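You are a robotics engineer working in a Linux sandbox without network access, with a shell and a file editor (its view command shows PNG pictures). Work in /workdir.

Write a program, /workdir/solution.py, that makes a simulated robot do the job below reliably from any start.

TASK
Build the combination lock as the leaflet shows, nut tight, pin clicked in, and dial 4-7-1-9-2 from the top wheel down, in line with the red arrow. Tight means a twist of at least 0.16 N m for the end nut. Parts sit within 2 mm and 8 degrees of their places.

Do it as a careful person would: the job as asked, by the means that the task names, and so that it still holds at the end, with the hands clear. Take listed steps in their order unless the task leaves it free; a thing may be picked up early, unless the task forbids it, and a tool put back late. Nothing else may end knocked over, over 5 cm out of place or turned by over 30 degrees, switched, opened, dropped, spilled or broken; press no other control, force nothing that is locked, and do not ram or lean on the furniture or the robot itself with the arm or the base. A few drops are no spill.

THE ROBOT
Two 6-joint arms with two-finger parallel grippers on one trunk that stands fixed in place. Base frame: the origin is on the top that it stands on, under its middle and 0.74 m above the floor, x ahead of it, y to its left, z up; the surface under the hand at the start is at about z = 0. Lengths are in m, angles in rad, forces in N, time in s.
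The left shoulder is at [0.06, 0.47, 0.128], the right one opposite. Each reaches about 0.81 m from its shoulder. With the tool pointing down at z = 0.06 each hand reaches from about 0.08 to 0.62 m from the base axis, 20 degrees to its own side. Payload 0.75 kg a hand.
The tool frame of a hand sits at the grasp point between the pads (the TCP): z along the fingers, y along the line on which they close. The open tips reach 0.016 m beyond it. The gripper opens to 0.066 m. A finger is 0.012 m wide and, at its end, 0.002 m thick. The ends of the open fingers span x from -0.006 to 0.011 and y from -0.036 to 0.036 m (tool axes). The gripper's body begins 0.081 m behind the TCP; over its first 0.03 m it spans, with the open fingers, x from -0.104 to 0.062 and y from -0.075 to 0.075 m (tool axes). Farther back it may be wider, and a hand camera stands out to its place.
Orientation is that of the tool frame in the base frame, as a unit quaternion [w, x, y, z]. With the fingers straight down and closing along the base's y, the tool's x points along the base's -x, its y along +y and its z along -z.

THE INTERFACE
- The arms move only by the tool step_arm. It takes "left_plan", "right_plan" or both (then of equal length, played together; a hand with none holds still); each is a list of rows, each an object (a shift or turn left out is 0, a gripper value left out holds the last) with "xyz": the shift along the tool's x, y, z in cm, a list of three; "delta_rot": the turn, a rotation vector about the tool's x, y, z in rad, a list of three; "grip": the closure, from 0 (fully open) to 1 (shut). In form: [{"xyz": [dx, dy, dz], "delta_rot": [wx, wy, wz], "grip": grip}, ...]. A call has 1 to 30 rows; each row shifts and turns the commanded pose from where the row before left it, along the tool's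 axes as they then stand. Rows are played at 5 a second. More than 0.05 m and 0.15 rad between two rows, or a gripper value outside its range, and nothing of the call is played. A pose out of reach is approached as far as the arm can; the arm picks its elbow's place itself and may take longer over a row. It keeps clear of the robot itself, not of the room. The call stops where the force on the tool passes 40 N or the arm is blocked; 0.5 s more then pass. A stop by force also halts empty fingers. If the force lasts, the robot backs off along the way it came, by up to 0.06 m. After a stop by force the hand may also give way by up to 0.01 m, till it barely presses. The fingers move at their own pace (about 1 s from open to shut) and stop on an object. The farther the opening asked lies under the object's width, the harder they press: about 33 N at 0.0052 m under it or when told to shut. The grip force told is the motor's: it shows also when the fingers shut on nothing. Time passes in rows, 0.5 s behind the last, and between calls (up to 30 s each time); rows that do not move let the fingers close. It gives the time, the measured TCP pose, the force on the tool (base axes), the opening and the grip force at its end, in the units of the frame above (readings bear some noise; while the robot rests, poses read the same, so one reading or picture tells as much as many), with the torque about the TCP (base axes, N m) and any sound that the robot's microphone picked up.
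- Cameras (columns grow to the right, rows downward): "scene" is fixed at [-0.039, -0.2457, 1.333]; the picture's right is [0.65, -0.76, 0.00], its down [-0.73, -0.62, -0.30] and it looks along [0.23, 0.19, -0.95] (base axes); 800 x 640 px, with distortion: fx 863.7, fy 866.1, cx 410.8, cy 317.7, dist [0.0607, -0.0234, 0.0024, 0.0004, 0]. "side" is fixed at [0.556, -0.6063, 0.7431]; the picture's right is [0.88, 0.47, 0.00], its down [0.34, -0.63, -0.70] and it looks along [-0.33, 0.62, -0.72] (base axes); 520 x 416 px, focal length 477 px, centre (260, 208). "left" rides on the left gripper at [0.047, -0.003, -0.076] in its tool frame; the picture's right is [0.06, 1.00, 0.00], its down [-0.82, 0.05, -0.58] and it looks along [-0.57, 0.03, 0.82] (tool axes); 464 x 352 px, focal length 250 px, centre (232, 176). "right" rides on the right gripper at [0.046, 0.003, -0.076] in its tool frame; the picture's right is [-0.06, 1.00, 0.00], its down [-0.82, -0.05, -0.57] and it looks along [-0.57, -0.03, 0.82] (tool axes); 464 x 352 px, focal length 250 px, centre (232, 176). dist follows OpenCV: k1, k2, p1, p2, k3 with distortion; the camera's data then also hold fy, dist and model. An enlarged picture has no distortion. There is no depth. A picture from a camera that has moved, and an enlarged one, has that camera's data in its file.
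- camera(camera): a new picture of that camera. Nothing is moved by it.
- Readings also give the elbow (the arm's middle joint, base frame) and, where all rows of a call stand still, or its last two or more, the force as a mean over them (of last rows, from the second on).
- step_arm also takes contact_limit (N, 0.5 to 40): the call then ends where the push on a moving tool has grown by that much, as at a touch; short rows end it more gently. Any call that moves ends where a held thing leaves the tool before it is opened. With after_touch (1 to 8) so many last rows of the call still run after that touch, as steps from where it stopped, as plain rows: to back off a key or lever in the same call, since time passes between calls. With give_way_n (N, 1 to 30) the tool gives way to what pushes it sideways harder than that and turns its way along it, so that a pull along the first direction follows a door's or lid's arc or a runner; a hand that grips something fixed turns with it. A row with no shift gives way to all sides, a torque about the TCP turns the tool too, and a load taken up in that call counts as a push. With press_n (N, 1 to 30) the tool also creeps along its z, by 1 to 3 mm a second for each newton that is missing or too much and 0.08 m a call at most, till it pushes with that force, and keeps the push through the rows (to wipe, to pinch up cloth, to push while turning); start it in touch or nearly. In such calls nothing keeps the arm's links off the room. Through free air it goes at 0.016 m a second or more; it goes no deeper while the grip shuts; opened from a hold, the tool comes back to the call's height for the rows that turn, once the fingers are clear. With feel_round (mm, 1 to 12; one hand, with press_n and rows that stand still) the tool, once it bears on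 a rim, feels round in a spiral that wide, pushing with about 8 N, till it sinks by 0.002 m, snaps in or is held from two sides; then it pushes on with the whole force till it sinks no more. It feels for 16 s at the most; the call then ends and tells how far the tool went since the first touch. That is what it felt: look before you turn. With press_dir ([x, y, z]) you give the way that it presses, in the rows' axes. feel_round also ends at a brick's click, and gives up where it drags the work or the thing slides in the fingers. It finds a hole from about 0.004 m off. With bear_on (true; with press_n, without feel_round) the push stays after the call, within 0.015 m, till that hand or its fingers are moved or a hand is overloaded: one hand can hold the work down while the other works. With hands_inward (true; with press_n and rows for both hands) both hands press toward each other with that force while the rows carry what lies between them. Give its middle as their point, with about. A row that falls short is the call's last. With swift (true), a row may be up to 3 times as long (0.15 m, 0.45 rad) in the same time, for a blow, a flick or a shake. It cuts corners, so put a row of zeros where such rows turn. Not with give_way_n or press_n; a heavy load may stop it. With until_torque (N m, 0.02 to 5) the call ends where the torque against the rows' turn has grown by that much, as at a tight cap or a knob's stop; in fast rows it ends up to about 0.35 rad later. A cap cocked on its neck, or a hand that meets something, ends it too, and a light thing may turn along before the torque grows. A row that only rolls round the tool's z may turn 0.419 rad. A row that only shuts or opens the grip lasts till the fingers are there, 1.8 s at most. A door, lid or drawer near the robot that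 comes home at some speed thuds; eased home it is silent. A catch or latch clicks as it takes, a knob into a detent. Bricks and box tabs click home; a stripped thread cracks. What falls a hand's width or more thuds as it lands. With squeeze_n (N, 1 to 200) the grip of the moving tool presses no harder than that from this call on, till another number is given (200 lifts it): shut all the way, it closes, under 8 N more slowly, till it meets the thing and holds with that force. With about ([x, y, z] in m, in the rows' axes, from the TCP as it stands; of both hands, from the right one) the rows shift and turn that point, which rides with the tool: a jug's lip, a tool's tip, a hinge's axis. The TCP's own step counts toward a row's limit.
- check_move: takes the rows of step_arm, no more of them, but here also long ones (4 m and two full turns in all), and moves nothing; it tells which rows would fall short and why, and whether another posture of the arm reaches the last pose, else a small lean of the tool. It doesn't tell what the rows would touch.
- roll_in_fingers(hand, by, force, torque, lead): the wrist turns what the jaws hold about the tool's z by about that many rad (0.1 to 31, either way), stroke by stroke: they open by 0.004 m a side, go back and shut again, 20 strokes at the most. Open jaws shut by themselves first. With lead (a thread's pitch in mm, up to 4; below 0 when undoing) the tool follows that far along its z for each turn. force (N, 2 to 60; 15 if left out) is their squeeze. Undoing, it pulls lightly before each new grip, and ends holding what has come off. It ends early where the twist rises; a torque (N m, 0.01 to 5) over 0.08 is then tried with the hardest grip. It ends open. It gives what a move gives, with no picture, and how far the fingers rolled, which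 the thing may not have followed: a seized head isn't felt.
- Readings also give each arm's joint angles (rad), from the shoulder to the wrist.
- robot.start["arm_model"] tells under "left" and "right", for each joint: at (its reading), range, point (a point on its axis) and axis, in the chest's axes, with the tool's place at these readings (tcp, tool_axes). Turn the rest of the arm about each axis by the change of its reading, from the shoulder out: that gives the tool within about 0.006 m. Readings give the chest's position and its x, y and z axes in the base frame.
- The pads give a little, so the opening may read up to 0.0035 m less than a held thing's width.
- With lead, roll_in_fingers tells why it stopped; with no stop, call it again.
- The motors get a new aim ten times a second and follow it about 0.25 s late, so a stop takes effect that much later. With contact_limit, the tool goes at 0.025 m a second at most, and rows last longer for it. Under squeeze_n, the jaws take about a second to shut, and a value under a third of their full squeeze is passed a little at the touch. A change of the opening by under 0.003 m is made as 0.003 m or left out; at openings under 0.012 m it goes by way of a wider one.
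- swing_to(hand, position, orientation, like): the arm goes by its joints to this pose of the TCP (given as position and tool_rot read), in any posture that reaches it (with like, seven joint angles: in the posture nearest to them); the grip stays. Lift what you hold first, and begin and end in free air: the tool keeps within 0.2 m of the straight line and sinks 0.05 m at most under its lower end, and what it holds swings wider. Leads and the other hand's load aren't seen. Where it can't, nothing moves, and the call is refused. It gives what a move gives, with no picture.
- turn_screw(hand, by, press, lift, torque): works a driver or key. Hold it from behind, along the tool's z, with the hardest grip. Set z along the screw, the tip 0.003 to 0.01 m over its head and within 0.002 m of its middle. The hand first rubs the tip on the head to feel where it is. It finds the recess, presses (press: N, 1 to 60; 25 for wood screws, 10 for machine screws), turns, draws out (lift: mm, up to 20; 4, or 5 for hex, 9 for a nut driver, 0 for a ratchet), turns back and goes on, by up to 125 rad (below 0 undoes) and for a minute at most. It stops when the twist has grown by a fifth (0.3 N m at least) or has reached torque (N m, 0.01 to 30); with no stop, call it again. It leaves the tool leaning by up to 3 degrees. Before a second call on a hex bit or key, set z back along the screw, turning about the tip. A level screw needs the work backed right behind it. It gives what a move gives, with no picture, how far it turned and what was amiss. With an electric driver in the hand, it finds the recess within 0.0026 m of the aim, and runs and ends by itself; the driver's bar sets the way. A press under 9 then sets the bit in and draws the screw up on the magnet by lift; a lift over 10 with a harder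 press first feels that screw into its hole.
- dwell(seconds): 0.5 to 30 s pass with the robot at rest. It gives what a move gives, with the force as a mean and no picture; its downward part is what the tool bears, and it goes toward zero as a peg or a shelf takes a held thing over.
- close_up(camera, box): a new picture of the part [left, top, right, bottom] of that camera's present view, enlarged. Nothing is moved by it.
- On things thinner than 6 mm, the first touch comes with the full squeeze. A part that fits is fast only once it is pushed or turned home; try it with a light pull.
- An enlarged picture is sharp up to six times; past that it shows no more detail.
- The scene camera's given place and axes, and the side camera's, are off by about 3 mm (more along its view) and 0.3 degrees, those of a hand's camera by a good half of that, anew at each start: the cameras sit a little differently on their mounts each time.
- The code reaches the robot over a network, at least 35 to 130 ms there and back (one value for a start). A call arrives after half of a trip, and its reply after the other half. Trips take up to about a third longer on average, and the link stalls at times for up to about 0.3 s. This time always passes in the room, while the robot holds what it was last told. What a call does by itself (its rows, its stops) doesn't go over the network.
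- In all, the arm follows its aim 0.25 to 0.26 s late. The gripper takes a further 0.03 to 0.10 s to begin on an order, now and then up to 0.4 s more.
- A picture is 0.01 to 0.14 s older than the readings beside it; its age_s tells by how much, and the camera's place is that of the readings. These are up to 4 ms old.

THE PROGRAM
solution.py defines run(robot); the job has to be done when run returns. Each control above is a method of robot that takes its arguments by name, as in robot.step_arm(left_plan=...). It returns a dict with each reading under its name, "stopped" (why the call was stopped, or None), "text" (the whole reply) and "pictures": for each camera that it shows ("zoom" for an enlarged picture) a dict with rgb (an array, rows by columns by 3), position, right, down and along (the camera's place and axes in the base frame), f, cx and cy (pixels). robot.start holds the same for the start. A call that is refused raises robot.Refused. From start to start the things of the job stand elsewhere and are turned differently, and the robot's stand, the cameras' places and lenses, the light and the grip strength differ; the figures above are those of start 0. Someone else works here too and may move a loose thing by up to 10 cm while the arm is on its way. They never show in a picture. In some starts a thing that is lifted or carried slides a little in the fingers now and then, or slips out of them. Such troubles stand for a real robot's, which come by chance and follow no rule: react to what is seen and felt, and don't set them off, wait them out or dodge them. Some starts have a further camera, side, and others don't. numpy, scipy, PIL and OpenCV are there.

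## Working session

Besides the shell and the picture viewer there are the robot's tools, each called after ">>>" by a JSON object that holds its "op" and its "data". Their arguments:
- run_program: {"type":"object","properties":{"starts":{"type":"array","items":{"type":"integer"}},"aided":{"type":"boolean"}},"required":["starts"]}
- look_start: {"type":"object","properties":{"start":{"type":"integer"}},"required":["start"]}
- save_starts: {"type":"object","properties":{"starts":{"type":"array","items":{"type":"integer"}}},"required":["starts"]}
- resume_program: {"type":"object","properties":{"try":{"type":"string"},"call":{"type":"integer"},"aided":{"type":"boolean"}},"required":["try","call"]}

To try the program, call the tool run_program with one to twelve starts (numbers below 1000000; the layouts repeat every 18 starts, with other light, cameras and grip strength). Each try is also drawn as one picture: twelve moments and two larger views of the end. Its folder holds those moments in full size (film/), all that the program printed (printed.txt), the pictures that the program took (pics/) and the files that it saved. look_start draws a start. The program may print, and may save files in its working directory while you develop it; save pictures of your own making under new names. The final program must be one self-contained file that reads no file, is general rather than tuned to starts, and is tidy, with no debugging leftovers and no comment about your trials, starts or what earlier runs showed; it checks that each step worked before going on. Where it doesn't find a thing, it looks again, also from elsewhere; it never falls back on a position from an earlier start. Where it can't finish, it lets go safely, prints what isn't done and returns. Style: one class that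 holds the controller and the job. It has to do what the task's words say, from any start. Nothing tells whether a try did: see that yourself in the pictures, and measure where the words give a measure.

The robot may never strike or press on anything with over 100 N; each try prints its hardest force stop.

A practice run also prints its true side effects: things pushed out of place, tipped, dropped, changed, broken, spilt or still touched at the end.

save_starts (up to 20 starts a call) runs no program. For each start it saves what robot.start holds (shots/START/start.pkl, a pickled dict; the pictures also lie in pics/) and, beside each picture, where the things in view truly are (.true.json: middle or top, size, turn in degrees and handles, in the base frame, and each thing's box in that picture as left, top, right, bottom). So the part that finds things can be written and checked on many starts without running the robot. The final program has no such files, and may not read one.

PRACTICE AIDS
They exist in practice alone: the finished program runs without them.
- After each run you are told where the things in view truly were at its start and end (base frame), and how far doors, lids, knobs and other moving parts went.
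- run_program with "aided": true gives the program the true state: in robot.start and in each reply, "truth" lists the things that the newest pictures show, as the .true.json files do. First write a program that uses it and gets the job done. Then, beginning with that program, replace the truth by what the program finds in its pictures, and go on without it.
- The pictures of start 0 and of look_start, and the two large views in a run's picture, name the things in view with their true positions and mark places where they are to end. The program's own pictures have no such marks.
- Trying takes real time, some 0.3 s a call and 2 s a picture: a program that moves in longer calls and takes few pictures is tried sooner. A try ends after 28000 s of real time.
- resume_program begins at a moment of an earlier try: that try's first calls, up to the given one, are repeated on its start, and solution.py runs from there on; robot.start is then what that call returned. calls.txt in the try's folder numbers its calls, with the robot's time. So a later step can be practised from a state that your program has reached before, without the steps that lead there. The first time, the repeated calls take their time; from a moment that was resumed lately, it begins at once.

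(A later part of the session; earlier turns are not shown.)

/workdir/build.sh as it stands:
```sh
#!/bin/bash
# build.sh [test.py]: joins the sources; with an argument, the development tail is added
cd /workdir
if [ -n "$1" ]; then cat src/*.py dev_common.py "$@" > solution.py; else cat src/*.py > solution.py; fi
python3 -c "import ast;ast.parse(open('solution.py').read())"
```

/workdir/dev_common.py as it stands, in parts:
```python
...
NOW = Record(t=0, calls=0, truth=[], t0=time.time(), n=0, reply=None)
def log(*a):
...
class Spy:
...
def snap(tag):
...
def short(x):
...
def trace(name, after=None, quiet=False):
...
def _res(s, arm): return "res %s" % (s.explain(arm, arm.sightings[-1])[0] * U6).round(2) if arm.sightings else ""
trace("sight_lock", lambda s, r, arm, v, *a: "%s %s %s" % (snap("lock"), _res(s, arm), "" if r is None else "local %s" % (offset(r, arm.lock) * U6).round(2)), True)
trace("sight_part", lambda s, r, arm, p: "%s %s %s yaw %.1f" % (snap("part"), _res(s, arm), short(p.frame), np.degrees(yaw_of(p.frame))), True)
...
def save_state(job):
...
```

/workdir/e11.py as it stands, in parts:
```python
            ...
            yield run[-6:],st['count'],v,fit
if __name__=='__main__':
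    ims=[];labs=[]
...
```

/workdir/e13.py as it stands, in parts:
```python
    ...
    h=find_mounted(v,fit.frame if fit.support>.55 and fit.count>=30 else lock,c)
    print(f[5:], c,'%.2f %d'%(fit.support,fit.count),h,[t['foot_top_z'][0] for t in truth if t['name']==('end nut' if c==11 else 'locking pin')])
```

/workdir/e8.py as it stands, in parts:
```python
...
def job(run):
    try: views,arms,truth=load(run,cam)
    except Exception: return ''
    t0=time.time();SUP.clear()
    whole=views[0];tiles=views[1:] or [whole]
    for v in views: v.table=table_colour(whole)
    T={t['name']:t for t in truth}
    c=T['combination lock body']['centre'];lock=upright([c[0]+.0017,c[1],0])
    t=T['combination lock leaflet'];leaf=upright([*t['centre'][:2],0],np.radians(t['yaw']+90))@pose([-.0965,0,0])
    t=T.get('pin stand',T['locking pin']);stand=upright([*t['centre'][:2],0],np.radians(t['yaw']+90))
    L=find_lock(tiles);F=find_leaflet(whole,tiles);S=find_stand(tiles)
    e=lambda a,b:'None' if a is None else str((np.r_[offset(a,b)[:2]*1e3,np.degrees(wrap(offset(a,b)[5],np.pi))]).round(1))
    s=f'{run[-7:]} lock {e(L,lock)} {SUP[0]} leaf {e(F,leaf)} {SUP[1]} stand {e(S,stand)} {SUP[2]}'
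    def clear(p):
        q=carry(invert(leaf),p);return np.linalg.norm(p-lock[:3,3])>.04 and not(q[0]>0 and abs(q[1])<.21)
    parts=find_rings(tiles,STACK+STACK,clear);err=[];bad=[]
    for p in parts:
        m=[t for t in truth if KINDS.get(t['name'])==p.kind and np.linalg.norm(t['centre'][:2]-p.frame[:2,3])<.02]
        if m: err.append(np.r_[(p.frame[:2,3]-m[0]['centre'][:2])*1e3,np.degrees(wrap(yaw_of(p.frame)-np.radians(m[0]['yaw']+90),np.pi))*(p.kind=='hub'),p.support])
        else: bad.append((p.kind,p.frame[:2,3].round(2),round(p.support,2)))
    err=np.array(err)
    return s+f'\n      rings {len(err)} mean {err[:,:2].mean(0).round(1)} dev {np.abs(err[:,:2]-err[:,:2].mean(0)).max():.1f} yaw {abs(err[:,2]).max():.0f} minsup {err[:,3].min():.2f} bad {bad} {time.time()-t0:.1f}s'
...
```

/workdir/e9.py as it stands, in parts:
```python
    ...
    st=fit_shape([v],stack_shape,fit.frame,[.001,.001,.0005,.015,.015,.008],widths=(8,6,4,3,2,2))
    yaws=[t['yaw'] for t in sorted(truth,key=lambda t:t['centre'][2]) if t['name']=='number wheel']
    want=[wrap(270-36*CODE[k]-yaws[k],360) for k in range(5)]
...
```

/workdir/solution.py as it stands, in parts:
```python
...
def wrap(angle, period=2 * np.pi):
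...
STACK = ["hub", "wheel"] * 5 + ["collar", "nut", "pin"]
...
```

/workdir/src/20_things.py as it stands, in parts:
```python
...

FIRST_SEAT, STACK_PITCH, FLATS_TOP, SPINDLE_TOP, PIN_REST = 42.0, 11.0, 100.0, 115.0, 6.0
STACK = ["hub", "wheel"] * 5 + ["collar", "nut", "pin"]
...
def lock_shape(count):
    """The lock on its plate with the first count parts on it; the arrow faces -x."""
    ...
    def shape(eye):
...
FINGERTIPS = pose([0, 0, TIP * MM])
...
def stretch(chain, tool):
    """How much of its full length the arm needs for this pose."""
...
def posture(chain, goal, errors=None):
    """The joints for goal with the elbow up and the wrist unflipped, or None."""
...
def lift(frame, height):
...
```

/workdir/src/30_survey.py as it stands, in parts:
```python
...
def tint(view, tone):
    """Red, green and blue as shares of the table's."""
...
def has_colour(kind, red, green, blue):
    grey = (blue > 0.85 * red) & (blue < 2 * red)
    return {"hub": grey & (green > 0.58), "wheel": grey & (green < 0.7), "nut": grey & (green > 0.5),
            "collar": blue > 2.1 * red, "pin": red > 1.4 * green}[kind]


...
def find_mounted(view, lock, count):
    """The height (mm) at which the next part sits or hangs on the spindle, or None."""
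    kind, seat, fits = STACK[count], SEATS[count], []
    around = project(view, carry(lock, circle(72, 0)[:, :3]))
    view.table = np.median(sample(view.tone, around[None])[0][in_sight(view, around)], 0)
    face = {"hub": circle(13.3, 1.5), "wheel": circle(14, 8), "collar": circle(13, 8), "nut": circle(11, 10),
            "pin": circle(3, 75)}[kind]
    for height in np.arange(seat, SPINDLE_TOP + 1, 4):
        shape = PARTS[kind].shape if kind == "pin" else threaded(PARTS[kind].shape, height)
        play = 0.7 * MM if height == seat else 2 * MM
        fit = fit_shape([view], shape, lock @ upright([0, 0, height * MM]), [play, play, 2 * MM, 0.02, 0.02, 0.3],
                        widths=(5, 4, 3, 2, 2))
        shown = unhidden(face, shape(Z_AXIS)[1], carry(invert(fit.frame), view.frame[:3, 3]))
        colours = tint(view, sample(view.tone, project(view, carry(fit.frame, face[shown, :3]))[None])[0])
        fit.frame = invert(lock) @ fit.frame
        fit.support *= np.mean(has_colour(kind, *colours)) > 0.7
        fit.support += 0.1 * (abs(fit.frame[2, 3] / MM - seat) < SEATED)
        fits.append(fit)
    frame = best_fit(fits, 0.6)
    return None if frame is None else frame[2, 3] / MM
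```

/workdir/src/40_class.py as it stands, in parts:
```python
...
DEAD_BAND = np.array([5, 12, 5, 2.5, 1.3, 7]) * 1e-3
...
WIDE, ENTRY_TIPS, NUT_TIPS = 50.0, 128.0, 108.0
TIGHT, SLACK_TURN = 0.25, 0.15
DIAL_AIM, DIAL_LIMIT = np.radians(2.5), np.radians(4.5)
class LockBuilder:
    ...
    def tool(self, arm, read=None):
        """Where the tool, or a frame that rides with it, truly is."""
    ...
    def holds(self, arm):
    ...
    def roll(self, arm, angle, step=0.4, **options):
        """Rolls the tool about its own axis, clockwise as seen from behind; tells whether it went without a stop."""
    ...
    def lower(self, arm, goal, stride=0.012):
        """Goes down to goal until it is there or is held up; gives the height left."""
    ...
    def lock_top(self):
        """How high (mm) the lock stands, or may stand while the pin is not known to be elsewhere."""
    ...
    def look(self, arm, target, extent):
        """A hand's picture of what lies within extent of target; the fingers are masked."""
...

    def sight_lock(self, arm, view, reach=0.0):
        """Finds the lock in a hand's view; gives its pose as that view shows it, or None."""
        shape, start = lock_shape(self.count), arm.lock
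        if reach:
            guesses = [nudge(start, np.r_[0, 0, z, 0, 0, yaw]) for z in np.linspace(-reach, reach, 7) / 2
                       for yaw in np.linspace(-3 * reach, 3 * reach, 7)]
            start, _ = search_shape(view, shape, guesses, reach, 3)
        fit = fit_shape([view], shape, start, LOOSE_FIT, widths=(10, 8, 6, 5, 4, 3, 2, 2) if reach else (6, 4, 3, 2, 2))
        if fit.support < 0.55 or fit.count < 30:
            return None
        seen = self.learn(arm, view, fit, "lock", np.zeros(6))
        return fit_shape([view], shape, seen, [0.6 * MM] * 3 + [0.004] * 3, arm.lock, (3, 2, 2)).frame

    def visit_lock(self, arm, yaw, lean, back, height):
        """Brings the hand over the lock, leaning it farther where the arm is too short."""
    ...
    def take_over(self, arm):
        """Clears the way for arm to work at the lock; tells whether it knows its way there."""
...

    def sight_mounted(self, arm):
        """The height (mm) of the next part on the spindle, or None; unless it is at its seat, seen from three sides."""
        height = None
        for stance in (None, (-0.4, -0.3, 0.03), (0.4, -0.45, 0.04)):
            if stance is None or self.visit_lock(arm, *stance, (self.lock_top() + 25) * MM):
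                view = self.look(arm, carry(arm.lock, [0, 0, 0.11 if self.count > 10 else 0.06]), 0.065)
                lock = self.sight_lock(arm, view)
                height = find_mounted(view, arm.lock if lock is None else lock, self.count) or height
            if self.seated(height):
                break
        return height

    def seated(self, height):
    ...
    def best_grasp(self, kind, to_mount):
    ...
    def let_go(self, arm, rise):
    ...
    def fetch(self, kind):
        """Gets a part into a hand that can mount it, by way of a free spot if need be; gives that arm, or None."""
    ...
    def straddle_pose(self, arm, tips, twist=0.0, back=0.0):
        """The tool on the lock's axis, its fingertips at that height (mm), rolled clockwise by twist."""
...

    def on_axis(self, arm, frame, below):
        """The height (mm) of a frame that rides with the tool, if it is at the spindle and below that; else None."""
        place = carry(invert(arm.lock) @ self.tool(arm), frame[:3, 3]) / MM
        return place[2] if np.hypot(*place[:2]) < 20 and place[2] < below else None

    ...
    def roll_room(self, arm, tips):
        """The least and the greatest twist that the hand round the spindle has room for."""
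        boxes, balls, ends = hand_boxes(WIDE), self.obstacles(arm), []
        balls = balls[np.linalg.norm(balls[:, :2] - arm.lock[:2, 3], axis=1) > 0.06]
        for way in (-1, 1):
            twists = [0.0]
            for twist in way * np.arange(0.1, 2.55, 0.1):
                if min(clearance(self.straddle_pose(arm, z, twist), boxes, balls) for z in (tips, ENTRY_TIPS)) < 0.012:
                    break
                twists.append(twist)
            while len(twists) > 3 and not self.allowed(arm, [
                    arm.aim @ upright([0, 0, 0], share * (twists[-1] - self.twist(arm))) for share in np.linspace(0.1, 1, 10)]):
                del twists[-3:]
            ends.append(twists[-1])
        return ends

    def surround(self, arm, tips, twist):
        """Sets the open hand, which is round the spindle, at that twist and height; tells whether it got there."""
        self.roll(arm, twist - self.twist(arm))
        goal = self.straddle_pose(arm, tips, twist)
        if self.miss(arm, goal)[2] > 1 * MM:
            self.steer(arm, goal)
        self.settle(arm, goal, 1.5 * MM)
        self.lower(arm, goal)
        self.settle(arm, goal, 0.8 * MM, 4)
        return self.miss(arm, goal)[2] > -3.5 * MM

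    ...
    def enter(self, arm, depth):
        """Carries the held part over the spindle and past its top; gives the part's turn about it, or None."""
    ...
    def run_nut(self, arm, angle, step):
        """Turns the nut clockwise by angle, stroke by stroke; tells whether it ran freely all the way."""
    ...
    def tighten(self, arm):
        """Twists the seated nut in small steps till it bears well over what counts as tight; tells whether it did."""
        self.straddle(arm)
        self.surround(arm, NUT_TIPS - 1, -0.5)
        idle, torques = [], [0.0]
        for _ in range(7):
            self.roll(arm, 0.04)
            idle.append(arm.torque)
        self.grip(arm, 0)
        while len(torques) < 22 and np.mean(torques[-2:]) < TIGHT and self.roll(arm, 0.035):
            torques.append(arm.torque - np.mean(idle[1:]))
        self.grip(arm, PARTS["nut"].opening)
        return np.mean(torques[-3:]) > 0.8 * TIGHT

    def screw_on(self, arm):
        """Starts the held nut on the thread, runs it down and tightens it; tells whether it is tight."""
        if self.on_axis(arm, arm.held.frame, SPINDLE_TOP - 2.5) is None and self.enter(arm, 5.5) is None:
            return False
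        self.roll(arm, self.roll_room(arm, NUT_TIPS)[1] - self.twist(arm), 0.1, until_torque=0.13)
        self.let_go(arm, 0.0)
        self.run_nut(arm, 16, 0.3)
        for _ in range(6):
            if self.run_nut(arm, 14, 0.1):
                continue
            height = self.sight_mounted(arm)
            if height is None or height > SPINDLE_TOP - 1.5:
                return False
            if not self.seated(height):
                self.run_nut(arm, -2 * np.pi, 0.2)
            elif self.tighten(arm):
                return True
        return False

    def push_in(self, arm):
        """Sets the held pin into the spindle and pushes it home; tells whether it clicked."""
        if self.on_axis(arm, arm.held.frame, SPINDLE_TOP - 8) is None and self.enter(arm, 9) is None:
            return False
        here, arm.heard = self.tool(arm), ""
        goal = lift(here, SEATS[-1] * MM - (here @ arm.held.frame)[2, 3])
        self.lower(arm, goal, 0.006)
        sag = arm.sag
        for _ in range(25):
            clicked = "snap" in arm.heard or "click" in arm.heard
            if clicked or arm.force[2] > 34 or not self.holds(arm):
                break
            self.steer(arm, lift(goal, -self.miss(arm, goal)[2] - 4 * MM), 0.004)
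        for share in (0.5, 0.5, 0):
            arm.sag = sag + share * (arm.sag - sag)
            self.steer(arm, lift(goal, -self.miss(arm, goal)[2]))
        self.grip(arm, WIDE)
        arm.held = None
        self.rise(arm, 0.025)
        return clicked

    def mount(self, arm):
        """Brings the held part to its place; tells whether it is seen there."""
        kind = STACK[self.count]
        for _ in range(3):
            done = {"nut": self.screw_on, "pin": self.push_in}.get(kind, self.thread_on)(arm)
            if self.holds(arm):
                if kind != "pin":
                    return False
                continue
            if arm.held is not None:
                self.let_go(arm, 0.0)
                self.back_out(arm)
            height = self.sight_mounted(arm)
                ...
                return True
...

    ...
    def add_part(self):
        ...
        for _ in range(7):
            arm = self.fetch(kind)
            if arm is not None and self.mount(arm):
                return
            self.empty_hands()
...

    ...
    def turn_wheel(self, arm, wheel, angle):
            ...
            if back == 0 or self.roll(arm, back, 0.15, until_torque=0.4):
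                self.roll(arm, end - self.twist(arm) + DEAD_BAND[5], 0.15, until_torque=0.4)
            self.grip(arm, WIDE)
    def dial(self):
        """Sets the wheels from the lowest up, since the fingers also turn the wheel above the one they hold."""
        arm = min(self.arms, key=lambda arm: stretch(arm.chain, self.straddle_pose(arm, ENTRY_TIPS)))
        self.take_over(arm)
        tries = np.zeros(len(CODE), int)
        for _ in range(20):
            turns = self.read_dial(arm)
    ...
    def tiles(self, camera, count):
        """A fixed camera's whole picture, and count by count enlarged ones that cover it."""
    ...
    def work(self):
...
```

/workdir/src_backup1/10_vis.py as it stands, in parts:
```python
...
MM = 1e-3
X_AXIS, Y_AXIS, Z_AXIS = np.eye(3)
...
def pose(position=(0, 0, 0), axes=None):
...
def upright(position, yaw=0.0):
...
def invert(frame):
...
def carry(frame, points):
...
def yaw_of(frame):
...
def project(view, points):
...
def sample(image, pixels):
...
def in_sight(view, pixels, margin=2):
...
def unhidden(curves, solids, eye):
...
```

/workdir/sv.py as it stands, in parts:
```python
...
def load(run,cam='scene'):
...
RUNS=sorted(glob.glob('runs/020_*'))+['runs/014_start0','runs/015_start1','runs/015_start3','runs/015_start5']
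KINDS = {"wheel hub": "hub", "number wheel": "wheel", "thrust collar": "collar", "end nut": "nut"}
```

View /workdir/v/a.jpg

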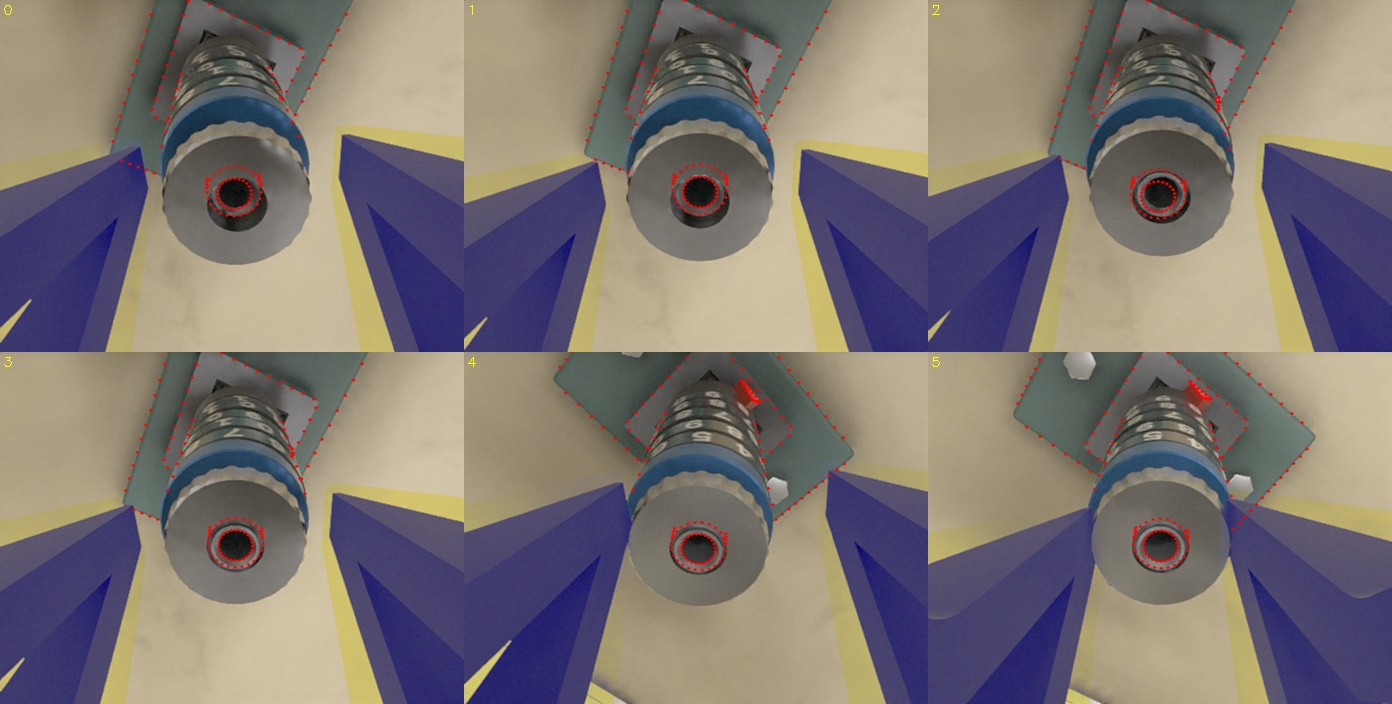

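```bash
cd /workdir && python3 - <<'EOF'
p='src/30_survey.py';s=open(p).read()
s=s.replace('"nut": grey & (green > 0.5)','"nut": grey & (green > 0.3)')
s=s.replace('''    view.table = np.median(sample(view.tone, around[None])[0][in_sight(view, around)], 0)
''','''    seen = in_sight(view, around)
    view.table = np.median(sample(view.tone, around[None])[0][seen | ~seen.any()], 0)
''')
s=s.replace('''        shown = unhidden(face, shape(Z_AXIS)[1], carry(invert(fit.frame), view.frame[:3, 3]))
        colours = tint(view, sample(view.tone, project(view, carry(fit.frame, face[shown, :3]))[None])[0])
        fit.frame = invert(lock) @ fit.frame
        fit.support *= np.mean(has_colour(kind, *colours)) > 0.7
''','''        shown = unhidden(face, shape(Z_AXIS)[1], carry(invert(fit.frame), view.frame[:3, 3]))
        colours = tint(view, sample(view.tone, project(view, carry(fit.frame, face[:, :3]))[None])[0])
        fit.frame = invert(lock) @ fit.frame
        fit.support *= np.sum(has_colour(kind, *colours) & shown) > 0.7 * shown.sum()
''')
open(p,'w').write(s)

p='src/40_class.py';s=open(p).read()
s=s.replace('''    def sight_lock(self, arm, view, reach=0.0):''','''    def sight_lock(self, arm, view, reach=0.0, more=0):''')
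s=s.replace("shape, start = lock_shape(self.count), arm.lock","shape, start = lock_shape(self.count + more), arm.lock")
s=s.replace('''        for stance in (None, (-0.4, -0.3, 0.03), (0.4, -0.45, 0.04)):
            if stance is None or self.visit_lock(arm, *stance, (self.lock_top() + 25) * MM):
                view = self.look(arm, carry(arm.lock, [0, 0, 0.11 if self.count > 10 else 0.06]), 0.065)
                lock = self.sight_lock(arm, view)
''','''        for stance in (None, (-0.4, -0.3, 0.03), (0.4, -0.45, 0.04)):
            if self.visit_lock(arm, *stance, (self.lock_top() + 25) * MM) if stance else self.on_axis(arm, FINGERTIPS, 200):
                view = self.look(arm, carry(arm.lock, [0, 0, 0.09 if self.count > 10 else 0.06]), 0.065)
                lock = self.sight_lock(arm, view, more=1)
''')
s=s.replace('''    def on_axis(self, arm, frame, below):''','''    def roll_to(self, arm, twist, step=0.4, **options):
        change, lead = twist - self.twist(arm), yaw_of(invert(arm.read) @ arm.aim)
        return self.roll(arm, change - lead + np.sign(change) * ROLL_LAG, step, **options)

    def on_axis(self, arm, frame, below):''')
s=s.replace("TIGHT, SLACK_TURN = 0.25, 0.15","TIGHT, SLACK_TURN, ROLL_LAG = 0.25, 0.15, 0.012")
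s=s.replace("        self.roll(arm, twist - self.twist(arm))\n","        self.roll_to(arm, twist)\n")
s=s.replace("self.roll(arm, end - self.twist(arm) + DEAD_BAND[5], 0.15, until_torque=0.4)","self.roll_to(arm, end, 0.15, until_torque=0.4)")
s=s.replace('''            twists = [0.0]
            for twist in way * np.arange(0.1, 2.55, 0.1):''','''            twists = [0.3 * way]
            for twist in way * np.arange(0.4, 2.55, 0.1):''')
s=s.replace("return np.mean(torques[-3:]) > 0.8 * TIGHT","return np.mean(torques[-2:]) > 0.85 * TIGHT")
a=s.index("    def screw_on");b=s.index("    def push_in")
s=s[:a]+'''    def screw_on(self, arm):
        """Starts the held nut on the thread, runs it down and tightens it; tells whether it is tight."""
        height = self.on_axis(arm, arm.held.frame, SPINDLE_TOP - 2.5)
        if height is not None:
            self.lower(arm, lift(self.tool(arm), -4 * MM))
        elif self.enter(arm, 5.5) is None:
            return False
        if np.linalg.norm(arm.held.frame[:2, 3]) < 2.5 * MM:
            self.roll_to(arm, self.roll_room(arm, NUT_TIPS)[1], 0.1, until_torque=0.13)
        self.let_go(arm, 0.0)
        if height is None or height > THREAD_TOP - 1.5:
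            self.run_nut(arm, 14, 0.3)
        for _ in range(8):
            free = self.run_nut(arm, 18, 0.1)
            if not self.seated(self.sight_mounted(arm)):
                if not free:
                    self.run_nut(arm, -np.pi, 0.2)
                return False
            if not free and self.tighten(arm):
                return True
        return False

'''+s[b:]
s=s.replace('''            done = {"nut": self.screw_on, "pin": self.push_in}.get(kind, self.thread_on)(arm)
''','''            done = self.holds(arm) and {"nut": self.screw_on, "pin": self.push_in}.get(kind, self.thread_on)(arm)
''')
s=s.replace('''            arm = self.fetch(kind)
            if arm is not None and self.mount(arm):
''','''            arm = self.fetch(kind) if any(part.kind == kind for part in self.loose) else self.arm_for_lock()
            if arm is not None and self.mount(arm):
''')
s=s.replace('''        arm = min(self.arms, key=lambda arm: stretch(arm.chain, self.straddle_pose(arm, ENTRY_TIPS)))
        self.take_over(arm)
        tries = np.zeros(len(CODE), int)
''','''        arm, tries = self.arm_for_lock(), np.zeros(len(CODE), int)
''')
s=s.replace('''    def sight_mounted(self, arm):''','''    def arm_for_lock(self):
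        arm = min(self.arms, key=lambda arm: stretch(arm.chain, self.straddle_pose(arm, ENTRY_TIPS)))
        if not (self.take_over(arm) or self.take_over(arm)):
            raise RuntimeError("the %s hand's camera does not find the lock" % arm.name)
        return arm

    def sight_mounted(self, arm):''')
open(p,'w').write(s)
p='src/20_things.py';s=open(p).read()
s=s.replace("FIRST_SEAT, STACK_PITCH, FLATS_TOP, SPINDLE_TOP, PIN_REST = 42.0, 11.0, 100.0, 115.0, 6.0","FIRST_SEAT, STACK_PITCH, PIN_REST = 42.0, 11.0, 6.0\nFLATS_TOP, THREAD_TOP, SPINDLE_TOP = 100.0, 111.0, 115.0")
open(p,'w').write(s)
EOF
python3 e13.py | cut -c1-90 | head -30; python3 e8.py scene | grep rings | cut -c1-120; ls shots shots/0 shots/0/pics
```

```text
018_start3/d005_open.pkl 11 0.64 116 109.91251584287214 [0.111]
018_start3/d007_open.pkl 11 0.72 124 108.98656531141863 [0.11]
018_start3/d009_open.pkl 11 0.74 121 108.30044975739835 [0.109]
018_start3/d011_open.pkl 11 0.72 122 107.62613289168955 [0.109]
018_start3/d013_open.pkl 11 0.74 121 107.02781979055155 [0.108]
018_start3/d015_open.pkl 11 0.70 123 106.23742942320372 [0.107]
018_start3/d017_open.pkl 11 0.72 122 104.55456906578407 [0.107]
018_start3/d019_open.pkl 11 0.79 121 104.84257873436307 [0.106]
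018_start3/d021_open.pkl 11 0.79 121 104.48568407891217 [0.105]
018_start3/d023_open.pkl 11 0.74 137 104.31444808217947 [0.105]
018_start3/d024_tight.pkl 11 0.85 138 104.30478544871234 [0.105]
018_start3/d029_pin.pkl 12 0.91 90 None [0.087]
019_start3/d001_open.pkl 12 0.94 91 87.05268925700915 [0.088]
019_start3/d002_pushed.pkl 12 0.93 88 66.44907778979508 [0.067]
019_start3/d003_in.pkl 12 0.94 93 66.59414734074274 [0.067]
019_start3/d004_digits.pkl 12 0.92 24 67.25940492578299 [0.067]
019_start3/d005_digits.pkl 12 0.90 21 66.81920606728747 [0.067]
019_start3/d006_digits.pkl 12 0.80 27 66.08552175783126 [0.067]
019_start3/d007_digits.pkl 12 0.92 79 None [0.067]
019_start3/d008_before.pkl 12 0.94 95 66.67698639648194 [0.067]
      rings 12 mean [7.9 0.8] dev 3.3 yaw 1 minsup 0.66 bad [] 3.8s
      rings 12 mean [1.8 4.4] dev 1.3 yaw 1 minsup 0.84 bad [] 4.0s
      rings 12 mean [-2.   0.7] dev 1.4 yaw 1 minsup 0.88 bad [] 3.8s
      rings 12 mean [3.  2.9] dev 1.2 yaw 1 minsup 0.81 bad [] 2.9s
      rings 12 mean [5.7 0.2] dev 1.3 yaw 0 minsup 0.78 bad [] 4.5s
      rings 12 mean [4.  1.5] dev 2.3 yaw 1 minsup 0.85 bad [] 3.2s
      rings 12 mean [ 2.1 -7.8] dev 2.7 yaw 2 minsup 0.70 bad [] 4.0s
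      rings 12 mean [-9.4 -1.1] dev 0.9 yaw 1 minsup 0.82 bad [] 3.7s
      rings 12 mean [ 2.2 -2.2] dev 1.4 yaw 1 minsup 0.77 bad [] 3.6s
      rings 12 mean [2.4 0.5] dev 2.0 yaw 1 minsup 0.85 bad [] 3.3s
      rings 12 mean [-4.2  1.1] dev 1.1 yaw 1 minsup 0.79 bad [] 4.4s
      rings 12 mean [-4. -3.] dev 2.4 yaw 1 minsup 0.65 bad [] 3.8s
      rings 12 mean [-3.2 -4.6] dev 1.4 yaw 1 minsup 0.82 bad [] 4.2s
      rings 12 mean [13.4  6.6] dev 2.4 yaw 1 minsup 0.83 bad [] 3.5s
      rings 12 mean [1.4 3.8] dev 1.8 yaw 1 minsup 0.71 bad [] 4.1s
      rings 12 mean [1.6 6.8] dev 1.9 yaw 1 minsup 0.76 bad [] 3.6s
shots:
0
1
10
11
12
13
14
15
16
17
2
3
4
5
6
7
8
9

shots/0:
pics
start.pkl

shots/0/pics:
000_left.json
000_left.png
000_left.true.json
000_right.json
000_right.png
000_right.true.json
000_scene.json
000_scene.png
000_scene.true.json
000_side.json
000_side.png
000_side.true.json
```

```bash
cd /workdir && cat > e15.py <<'EOF'
import glob,pickle,json,multiprocessing as mp
exec(''.join(open(f).read() for f in sorted(glob.glob('/workdir/src/*.py'))))
KINDS = {"wheel hub": "hub", "number wheel": "wheel", "thrust collar": "collar", "end nut": "nut", "locking pin": "pin"}
def things(n):
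    T={}
    for f in glob.glob(f'shots/{n}/pics/*.true.json'):
        d=json.load(open(f))
        for t in (d if isinstance(d,list) else d.get('things',d)): T[t['name'],tuple(t['centre'])]=t
    return list(T.values())
def make(n):
    job=LockBuilder(Record(start=pickle.load(open(f'shots/{n}/start.pkl','rb'))))
    job.allowed=lambda *a:True
    for t in things(n):
        c,yaw=np.array(t['centre']),np.radians(t['yaw']+90)
        if t['name']=='combination lock body': job.lock=upright([c[0]+.0017,c[1],0],yaw)
        elif t['name']=='pin stand': job.stand=upright([c[0],c[1],0],yaw)
        elif 'leaflet' in t['name']: job.leaflet=upright([c[0],c[1],0],yaw)@pose([-.0965,0,0])
        elif t['name'] in KINDS: job.loose.append(Record(kind=KINDS[t['name']],frame=upright([c[0],c[1],t['foot_top_z'][0]],yaw),surveyed=True))
    for a in job.arms: a.lock=job.lock
    return job
def one(n):
    job=make(n)
    if job.lock is None: return f'{n} no lock'
    s=f'{n:2d} lock {job.lock[:2,3].round(2)} '
    job.loose=[p for p in job.loose if p.kind in('nut','pin')];job.count=11
    f=lambda p:'None' if p is None else '%s %.2f lean %.2f'%(p.arm.name[0],p.cost,np.arccos(-p.tool[2,2]))
    s+='nut '+f(job.best_grasp('nut',True))+' / '+f(job.best_grasp('nut',False));job.count=12
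    s+=' pin '+f(job.best_grasp('pin',True))+str([p.frame[:2,3].round(2) for p in job.loose if p.kind=='pin']);job.count=13
    arm=min(job.arms,key=lambda a:stretch(a.chain,job.straddle_pose(a,128)))
    s+=' %s stretch %.3f room %s'%(arm.name[0],stretch(arm.chain,job.straddle_pose(arm,128)),np.round(job.roll_room(arm,46),1))
    s+=' q6 %s'%[None if q is None else round(q[5],2) for q in [posture(arm.chain,job.straddle_pose(arm,108,t)) for t in (-2.5,0,2.5)]]
    return s
if __name__=='__main__':
    with mp.Pool(2) as p: print('\n'.join(p.map(one,range(18))).replace('np.float64','').replace('array',''))
EOF
python3 e15.py
```

```text
 0 lock [ 0.37 -0.03] nut None / l 0.20 lean 0.35 pin r 0.71 lean 0.35[([ 0.4 , -0.27])] r stretch 0.956 room [-2.5  2.5] q6 [(-2.5), (-0.0), (2.5)]
 1 lock [0.32 0.12] nut l 0.01 lean 0.00 / l 0.21 lean 0.35 pin l 1.11 lean 0.55[([ 0.36, -0.09])] l stretch 0.801 room [-2.5  2.5] q6 [(2.5), (-0.0), (-2.5)]
 2 lock [0.22 0.02] nut l 0.01 lean 0.00 / l 0.20 lean 0.35 pin r 0.35 lean 0.17[([ 0.23, -0.24])] l stretch 0.864 room [-2.5  2.5] q6 [(2.5), (-0.0), (-2.5)]
 3 lock [ 0.32 -0.13] nut None / r 0.20 lean 0.35 pin r 0.00 lean 0.00[([ 0.38, -0.35])] r stretch 0.791 room [-2.5  2.5] q6 [(-2.5), (-0.0), (2.5)]
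 4 lock [ 0.27 -0.08] nut None / l 0.20 lean 0.35 pin r 0.00 lean 0.00[([ 0.24, -0.18])] r stretch 0.813 room [-2.5  2.5] q6 [(-2.5), (-0.0), (2.5)]
 5 lock [0.12 0.02] nut l 0.01 lean 0.00 / l 0.20 lean 0.35 pin r 0.08 lean 0.00[([ 0.13, -0.24])] l stretch 0.829 room [-2.5  1. ] q6 [(2.5), (-0.0), (-2.5)]
 6 lock [ 0.37 -0.03] nut None / r 0.20 lean 0.35 pin r 0.70 lean 0.35[([ 0.49, -0.26])] r stretch 0.957 room [-2.5  2.5] q6 [(-2.5), (-0.0), (2.5)]
 7 lock [0.27 0.07] nut l 0.00 lean 0.00 / l 0.20 lean 0.35 pin l 1.07 lean 0.35[([ 0.37, -0.05])] l stretch 0.826 room [-2.5  2.5] q6 [(2.5), (-0.0), (-2.5)]
 8 lock [ 0.27 -0.13] nut None / l 0.20 lean 0.35 pin r 0.01 lean 0.00[([ 0.31, -0.3 ])] r stretch 0.749 room [-2.5  2.5] q6 [(-2.5), (-0.0), (2.5)]
 9 lock [0.22 0.02] nut l 0.01 lean 0.00 / l 0.20 lean 0.35 pin r 0.35 lean 0.17[([ 0.28, -0.24])] l stretch 0.864 room [-2.5  2.5] q6 [(2.5), (-0.0), (-2.5)]
10 lock [0.32 0.02] nut None / r 0.20 lean 0.35 pin r 0.71 lean 0.35[([ 0.37, -0.22])] l stretch 0.928 room [-2.5  2.5] q6 [(2.5), (-0.0), (-2.5)]
11 lock [0.32 0.02] nut l 0.07 lean 0.00 / l 0.20 lean 0.35 pin r 0.71 lean 0.35[([ 0.32, -0.14])] l stretch 0.928 room [-2.5  2.5] q6 [(2.5), (-0.0), (-2.5)]
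12 lock [ 0.22 -0.13] nut None / r 0.20 lean 0.35 pin r 0.01 lean 0.00[([ 0.31, -0.38])] r stretch 0.715 room [-2.5  2.5] q6 [(-2.5), (-0.0), (2.5)]
13 lock [ 0.32 -0.08] nut r 0.91 lean 0.00 / l 0.20 lean 0.35 pin r 0.00 lean 0.00[([ 0.43, -0.15])] r stretch 0.851 room [-2.5  2.5] q6 [(-2.5), (-0.0), (2.5)]
14 lock [ 0.32 -0.03] nut None / r 0.20 lean 0.35 pin r 0.35 lean 0.17[([ 0.42, -0.25])] r stretch 0.915 room [-2.5  2.5] q6 [(-2.5), (-0.0), (2.5)]
15 lock [0.22 0.02] nut l 0.00 lean 0.00 / l 0.20 lean 0.35 pin r 0.35 lean 0.17[([ 0.33, -0.1 ])] l stretch 0.864 room [-2.5  2.5] q6 [(2.5), (-0.0), (-2.5)]
16 lock [ 0.32 -0.08] nut None / l 0.20 lean 0.35 pin r 0.00 lean 0.00[([ 0.31, -0.31])] r stretch 0.851 room [-2.5  2.5] q6 [(-2.5), (-0.0), (2.5)]
17 lock [0.32 0.12] nut l 0.00 lean 0.00 / l 0.20 lean 0.35 pin l 0.72 lean 0.35[([ 0.31, -0.08])] l stretch 0.802 room [-2.5  2.5] q6 [(2.5), (-0.0), (-2.5)]
```

```bash
cd /workdir && python3 - <<'EOF'
s=open('dev_common.py').read()
s=s.replace('lambda s, r, arm, v, *a: "%s %s %s" % (snap("lock")','lambda s, r, arm, v, *a, **k: "%s %s %s" % (snap("lock")')
open('dev_common.py','w').write(s)
EOF
cat > t8.py <<'EOF'
def _true(job):
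    return " ".join("%s@%.0f/%s" % (t["name"].split()[-1], t["foot_top_z"][0] * 1e3, t["yaw"]) for t in sorted(NOW.truth, key=lambda t: t["centre"][2])
                    if t["name"] in KINDS and np.linalg.norm(np.array(t["centre"][:2]) - job.lock[:2, 3]) < 0.03)
def _dial(job, r, arm):
    yaws = [t["yaw"] for t in sorted(NOW.truth, key=lambda t: t["centre"][2]) if t["name"] == "number wheel"]
    return "%s true %s %s %s" % (np.degrees(r).round(), [wrap(270 - 36 * c - y, 360) for c, y in zip(CODE, yaws)], snap("dial"), [t["yaw"] for t in NOW.truth if t["name"] in ("end nut", "combination lock body")])
def _stock(job, r):
    for k, t in enumerate(NOW.tiles[-1:]): cv2.imwrite("survey_c%03d.jpg" % NOW.calls, t.rgb[..., ::-1])
    return "lock %s leaflet %s %s" % (short(job.lock), short(job.leaflet), " ".join("%s%s" % (p.kind, short(p.frame)) for p in job.loose))
NOW.tiles = []
def _tiles(job, r, camera, n):
    NOW.tiles = [r[0]]
    if NOW.calls > 60: pickle.dump([(v.rgb, v.frame, v.focal, v.centre, v.dist) for v in [r[0]] + r[1]], open("tiles_c%03d_%s.pkl" % (NOW.calls, camera), "wb"))
    return camera
trace("tiles", _tiles, True)
trace("roll", lambda s, r, arm, a, *x, **k: "%.2f twist %.3f torque %.3f F %s gap %.1f %s" % (a, s.twist(arm), arm.torque, arm.force, arm.gap, short(s.tool(arm))), True)
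trace("sight_mounted", lambda s, r, arm: "%s TRUE %s" % (snap("seat"), _true(s)))
trace("read_dial", _dial); trace("survey", _stock); trace("roll_room", None, True)
trace("add_part", lambda s, r: (save_state(s), "DONE %d %s real %.0f" % (s.count, STACK[s.count], time.time() - NOW.t0))[1])
for _n in ("mount", "enter", "retake", "run_nut", "tighten", "screw_on", "push_in", "turn_wheel", "empty_hands", "surround", "dial"): trace(_n)
def run(robot):
    job = LockBuilder(Spy(robot))
    try: job.work()
    except Exception: log(traceback.format_exc()); print(traceback.format_exc())
    log("real time", time.time() - NOW.t0)
EOF
./build.sh t8.py && python3 -m pyflakes solution.py 2>/dev/null | head; python3 - <<'EOF'
import re
s=open('/workdir/src/40_class.py').read()
names=set(re.findall(r'self\.(\w+)\(',s));defs=set(re.findall(r'def (\w+)\(',s))
print(names-defs, defs-names)
EOF
```

```text
set() {'thread_on', 'run', 'push_in', '__init__', 'is_clear', 'screw_on', 'work'}
```

>>> {"op": "run_program", "data": {"starts": [0,3,5,7,10,13], "aided": true}}

```text
start 0: the program ran to its end; ended at 1326 s after 1206 calls; force stops 0; side effects: none; picture: runs/021_start0/film.png
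truly, at the start (base frame, m): wheel hub middle [0.322, 0.243, 0.006], turned -57.0 degrees; number wheel middle [0.407, 0.086, 0.004], turned -135.0 degrees; wheel hub middle [0.395, 0.234, 0.006], turned 40.0 degrees; number wheel middle [0.293, 0.079, 0.004], turned -29.0 degrees; wheel hub middle [0.278, 0.351, 0.006], turned 167.0 degrees; number wheel middle [0.358, -0.168, 0.004], turned 96.0 degrees; wheel hub middle [0.509, -0.063, 0.006], turned 76.0 degrees; number wheel middle [0.259, -0.339, 0.004], turned -116.0 degrees; wheel hub middle [0.294, -0.036, 0.006], turned -96.0 degrees; number wheel middle [0.286, -0.255, 0.004], turned -62.0 degrees; thrust collar middle [0.479, 0.088, 0.004], turned 59.0 degrees; end nut middle [0.323, 0.162, 0.005], turned 141.0 degrees; locking pin middle [0.403, -0.274, 0.044], turned -86.0 degrees; combination lock body middle [0.368, -0.03, 0.063], turned -90.0 degrees; pin stand middle [0.403, -0.274, 0.017], turned -86.0 degrees; combination lock leaflet middle [0.649, -0.01, 0.133], turned -89.0 degrees
truly, at the end (base frame, m): wheel hub middle [0.369, -0.029, 0.069], turned -89.0 degrees; number wheel middle [0.37, -0.029, 0.092], turned -143.0 degrees; wheel hub middle [0.369, -0.029, 0.091], turned 91.0 degrees; number wheel middle [0.37, -0.029, 0.081], turned -52.0 degrees; wheel hub middle [0.369, -0.029, 0.08], turned 91.0 degrees; number wheel middle [0.369, -0.029, 0.07], turned 94.0 degrees; wheel hub middle [0.369, -0.029, 0.058], turned 91.0 degrees; number wheel middle [0.369, -0.03, 0.048], turned -101.0 degrees; wheel hub middle [0.369, -0.029, 0.047], turned -89.0 degrees; number wheel middle [0.369, -0.029, 0.059], turned -63.0 degrees; thrust collar middle [0.369, -0.03, 0.101], turned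 -2.0 degrees; end nut middle [0.369, -0.03, 0.11], turned 34.0 degrees; locking pin middle [0.369, -0.03, 0.105], turned -72.0 degrees; pin stand middle [0.402, -0.274, 0.017], turned -86.0 degrees
Not done: the wheels do not stay at the code; left to do: dialling.

start 3: the program ran to its end; ended at 1291 s after 1093 calls; force stops 0; side effects: none; picture: runs/021_start3/film.png
truly, at the start (base frame, m): wheel hub middle [0.399, 0.168, 0.006], turned 69.0 degrees; number wheel middle [0.272, -0.544, 0.004], turned -40.0 degrees; wheel hub middle [0.379, 0.018, 0.006], turned -96.0 degrees; number wheel middle [0.403, -0.456, 0.004], turned -36.0 degrees; wheel hub middle [0.253, -0.013, 0.006], turned -84.0 degrees; number wheel middle [0.331, -0.468, 0.004], turned -56.0 degrees; wheel hub middle [0.406, 0.073, 0.006], turned -74.0 degrees; number wheel middle [0.417, -0.042, 0.004], turned 140.0 degrees; wheel hub middle [0.515, 0.128, 0.006], turned -107.0 degrees; number wheel middle [0.415, -0.219, 0.004], turned 36.0 degrees; thrust collar middle [0.246, -0.139, 0.004], turned 8.0 degrees; end nut middle [0.342, 0.085, 0.005], turned -44.0 degrees; locking pin middle [0.381, -0.346, 0.044], turned -77.0 degrees; combination lock body middle [0.318, -0.13, 0.063], turned -90.0 degrees; pin stand middle [0.381, -0.346, 0.017], turned -77.0 degrees; combination lock leaflet middle [0.574, -0.145, 0.133], turned -88.0 degrees
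truly, at the end (base frame, m): wheel hub middle [0.32, -0.13, 0.069], turned 89.0 degrees; number wheel middle [0.32, -0.13, 0.059], turned 20.0 degrees; wheel hub middle [0.32, -0.13, 0.058], turned -91.0 degrees; number wheel middle [0.32, -0.129, 0.07], turned 9.0 degrees; wheel hub middle [0.32, -0.13, 0.047], turned -91.0 degrees; number wheel middle [0.32, -0.13, 0.048], turned -12.0 degrees; wheel hub middle [0.32, -0.13, 0.08], turned -91.0 degrees; number wheel middle [0.32, -0.129, 0.092], turned 138.0 degrees; wheel hub middle [0.32, -0.13, 0.091], turned -91.0 degrees; number wheel middle [0.32, -0.129, 0.081], turned 36.0 degrees; thrust collar middle [0.32, -0.13, 0.101], turned -98.0 degrees; end nut middle [0.32, -0.13, 0.11], turned -84.0 degrees; locking pin middle [0.32, -0.13, 0.105], turned -63.0 degrees; pin stand middle [0.38, -0.346, 0.017], turned -77.0 degrees
Not done: the wheels do not stay at the code; left to do: dialling.

start 5: the program ran to its end; ended at 1269 s after 1131 calls; force stops 0; side effects: none; picture: runs/021_start5/film.png
truly, at the start (base frame, m): wheel hub middle [0.074, 0.26, 0.006], turned 26.0 degrees; number wheel middle [0.178, -0.103, 0.004], turned 30.0 degrees; wheel hub middle [0.225, 0.351, 0.006], turned 28.0 degrees; number wheel middle [0.255, -0.251, 0.004], turned 156.0 degrees; wheel hub middle [-0.031, 0.319, 0.006], turned 15.0 degrees; number wheel middle [-0.068, -0.287, 0.004], turned -5.0 degrees; wheel hub middle [0.279, 0.339, 0.006], turned 92.0 degrees; number wheel middle [0.104, -0.143, 0.004], turned 168.0 degrees; wheel hub middle [0.079, 0.144, 0.006], turned 89.0 degrees; number wheel middle [0.208, 0.05, 0.004], turned 12.0 degrees; thrust collar middle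 [0.205, 0.123, 0.004], turned 120.0 degrees; end nut middle [-0.085, 0.07, 0.005], turned -99.0 degrees; locking pin middle [0.128, -0.239, 0.044], turned -123.0 degrees; combination lock leaflet middle [0.39, 0.051, 0.133], turned -89.0 degrees; combination lock body middle [0.118, 0.02, 0.063], turned -90.0 degrees; pin stand middle [0.128, -0.239, 0.017], turned -123.0 degrees
truly, at the end (base frame, m): wheel hub middle [0.12, 0.02, 0.058], turned 89.0 degrees; number wheel middle [0.12, 0.02, 0.07], turned 29.0 degrees; wheel hub middle [0.12, 0.02, 0.091], turned -91.0 degrees; number wheel middle [0.119, 0.02, 0.048], turned 171.0 degrees; wheel hub middle [0.12, 0.02, 0.047], turned 89.0 degrees; number wheel middle [0.12, 0.02, 0.081], turned -49.0 degrees; wheel hub middle [0.12, 0.02, 0.08], turned 89.0 degrees; number wheel middle [0.12, 0.02, 0.059], turned 149.0 degrees; wheel hub middle [0.12, 0.02, 0.069], turned 89.0 degrees; number wheel middle [0.12, 0.02, 0.092], turned 25.0 degrees; thrust collar middle [0.12, 0.02, 0.101], turned 117.0 degrees; end nut middle [0.119, 0.02, 0.11], turned 6.0 degrees; locking pin middle [0.119, 0.02, 0.105], turned -134.0 degrees; pin stand middle [0.128, -0.24, 0.017], turned -123.0 degrees
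Not done: the wheels do not stay at the code; left to do: dialling.

start 7: the program ran to its end; ended at 1096 s after 1035 calls; force stops 0; side effects: none; picture: runs/021_start7/film.png
truly, at the start (base frame, m): wheel hub middle [0.167, 0.142, 0.006], turned 152.0 degrees; number wheel middle [0.284, -0.118, 0.004], turned 17.0 degrees; wheel hub middle [0.168, 0.262, 0.006], turned -115.0 degrees; number wheel middle [0.162, -0.187, 0.004], turned -85.0 degrees; wheel hub middle [0.162, 0.346, 0.006], turned 120.0 degrees; number wheel middle [0.167, -0.261, 0.004], turned -77.0 degrees; wheel hub middle [0.188, -0.001, 0.006], turned 108.0 degrees; number wheel middle [0.426, -0.196, 0.004], turned -84.0 degrees; wheel hub middle [0.371, 0.029, 0.006], turned -100.0 degrees; number wheel middle [0.26, -0.045, 0.004], turned -24.0 degrees; thrust collar middle [0.336, 0.165, 0.004], turned -123.0 degrees; end nut middle [0.31, 0.408, 0.005], turned 159.0 degrees; locking pin middle [0.372, -0.052, 0.044], turned -99.0 degrees; combination lock body middle [0.268, 0.07, 0.063], turned -90.0 degrees; combination lock leaflet middle [0.525, 0.085, 0.133], turned -92.0 degrees; pin stand middle [0.372, -0.052, 0.017], turned -99.0 degrees
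truly, at the end (base frame, m): wheel hub middle [0.27, 0.07, 0.091], turned 89.0 degrees; number wheel middle [0.27, 0.071, 0.081], turned 17.0 degrees; wheel hub middle [0.27, 0.07, 0.047], turned -91.0 degrees; number wheel middle [0.27, 0.07, 0.059], turned -104.0 degrees; wheel hub middle [0.27, 0.07, 0.069], turned 89.0 degrees; number wheel middle [0.27, 0.07, 0.07], turned -78.0 degrees; wheel hub middle [0.27, 0.07, 0.08], turned 89.0 degrees; number wheel middle [0.27, 0.07, 0.092], turned -72.0 degrees; wheel hub middle [0.27, 0.07, 0.058], turned -91.0 degrees; number wheel middle [0.27, 0.07, 0.048], turned -10.0 degrees; thrust collar middle [0.27, 0.07, 0.101], turned -123.0 degrees; end nut middle [0.27, 0.07, 0.11], turned 126.0 degrees; locking pin middle [0.27, 0.07, 0.105], turned -87.0 degrees
Not done: the wheels do not stay at the code; left to do: dialling.

start 10: the program ran to its end; ended at 1446 s after 1325 calls; force stops 0; side effects: none; picture: runs/021_start10/film.png
truly, at the start (base frame, m): wheel hub middle [0.404, 0.261, 0.006], turned -63.0 degrees; number wheel middle [0.537, -0.288, 0.004], turned 149.0 degrees; wheel hub middle [0.449, 0.348, 0.006], turned -126.0 degrees; number wheel middle [0.412, 0.014, 0.004], turned -14.0 degrees; wheel hub middle [0.168, -0.025, 0.006], turned 25.0 degrees; number wheel middle [0.089, -0.313, 0.004], turned 165.0 degrees; wheel hub middle [0.384, 0.149, 0.006], turned -26.0 degrees; number wheel middle [0.411, -0.31, 0.004], turned -153.0 degrees; wheel hub middle [0.277, 0.347, 0.006], turned 81.0 degrees; number wheel middle [0.232, -0.247, 0.004], turned -9.0 degrees; thrust collar middle [0.315, 0.252, 0.004], turned 176.0 degrees; end nut middle [0.28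, -0.076, 0.005], turned -137.0 degrees; locking pin middle [0.366, -0.22, 0.044], turned -78.0 degrees; pin stand middle [0.366, -0.22, 0.017], turned -78.0 degrees; combination lock body middle [0.318, 0.02, 0.063], turned -90.0 degrees; combination lock leaflet middle [0.589, 0.035, 0.133], turned -88.0 degrees
truly, at the end (base frame, m): wheel hub middle [0.32, 0.02, 0.047], turned -90.0 degrees; number wheel middle [0.319, 0.02, 0.048], turned 179.0 degrees; wheel hub middle [0.32, 0.019, 0.091], turned -92.0 degrees; number wheel middle [0.319, 0.02, 0.081], turned -29.0 degrees; wheel hub middle [0.32, 0.02, 0.069], turned 89.0 degrees; number wheel middle [0.32, 0.019, 0.092], turned 28.0 degrees; wheel hub middle [0.32, 0.02, 0.08], turned -91.0 degrees; number wheel middle [0.32, 0.02, 0.07], turned -125.0 degrees; wheel hub middle [0.32, 0.02, 0.058], turned 90.0 degrees; number wheel middle [0.32, 0.02, 0.059], turned -10.0 degrees; thrust collar middle [0.32, 0.019, 0.101], turned -159.0 degrees; end nut middle [0.32, 0.02, 0.11], turned 165.0 degrees; locking pin middle [0.32, 0.02, 0.105], turned -69.0 degrees; pin stand middle [0.365, -0.221, 0.017], turned -78.0 degrees
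Not done: the wheels do not stay at the code; left to do: dialling.

start 13: the program ran to its end; ended at 1298 s after 1136 calls; force stops 0; side effects: none; picture: runs/021_start13/film.png
truly, at the start (base frame, m): wheel hub middle [0.099, 0.204, 0.006], turned -149.0 degrees; number wheel middle [0.206, -0.221, 0.004], turned -56.0 degrees; wheel hub middle [0.352, 0.27, 0.006], turned -65.0 degrees; number wheel middle [0.255, 0.007, 0.004], turned 95.0 degrees; wheel hub middle [0.173, 0.055, 0.006], turned 15.0 degrees; number wheel middle [0.368, -0.351, 0.004], turned 16.0 degrees; wheel hub middle [0.263, -0.062, 0.006], turned 57.0 degrees; number wheel middle [0.197, -0.078, 0.004], turned 26.0 degrees; wheel hub middle [0.115, 0.007, 0.006], turned 49.0 degrees; number wheel middle [0.307, -0.176, 0.004], turned 51.0 degrees; thrust collar middle [0.441, -0.042, 0.004], turned -140.0 degrees; end nut middle [0.334, 0.026, 0.005], turned -151.0 degrees; locking pin middle [0.433, -0.148, 0.044], turned -65.0 degrees; combination lock body middle [0.318, -0.08, 0.063], turned -90.0 degrees; pin stand middle [0.433, -0.148, 0.017], turned -65.0 degrees; combination lock leaflet middle [0.593, -0.001, 0.133], turned -90.0 degrees
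truly, at the end (base frame, m): wheel hub middle [0.32, -0.08, 0.091], turned -90.0 degrees; number wheel middle [0.32, -0.08, 0.048], turned -72.0 degrees; wheel hub middle [0.32, -0.08, 0.08], turned -90.0 degrees; number wheel middle [0.32, -0.08, 0.081], turned 65.0 degrees; wheel hub middle [0.32, -0.08, 0.047], turned -90.0 degrees; number wheel middle [0.319, -0.08, 0.07], turned 48.0 degrees; wheel hub middle [0.32, -0.08, 0.069], turned 90.0 degrees; number wheel middle [0.32, -0.08, 0.059], turned -3.0 degrees; wheel hub middle [0.32, -0.08, 0.058], turned 90.0 degrees; number wheel middle [0.32, -0.08, 0.092], turned 38.0 degrees; thrust collar middle [0.32, -0.079, 0.101], turned -140.0 degrees; end nut middle [0.319, -0.08, 0.11], turned -159.0 degrees; locking pin middle [0.32, -0.08, 0.105], turned -53.0 degrees
Not done: the wheels do not stay at the code; left to do: dialling.
```

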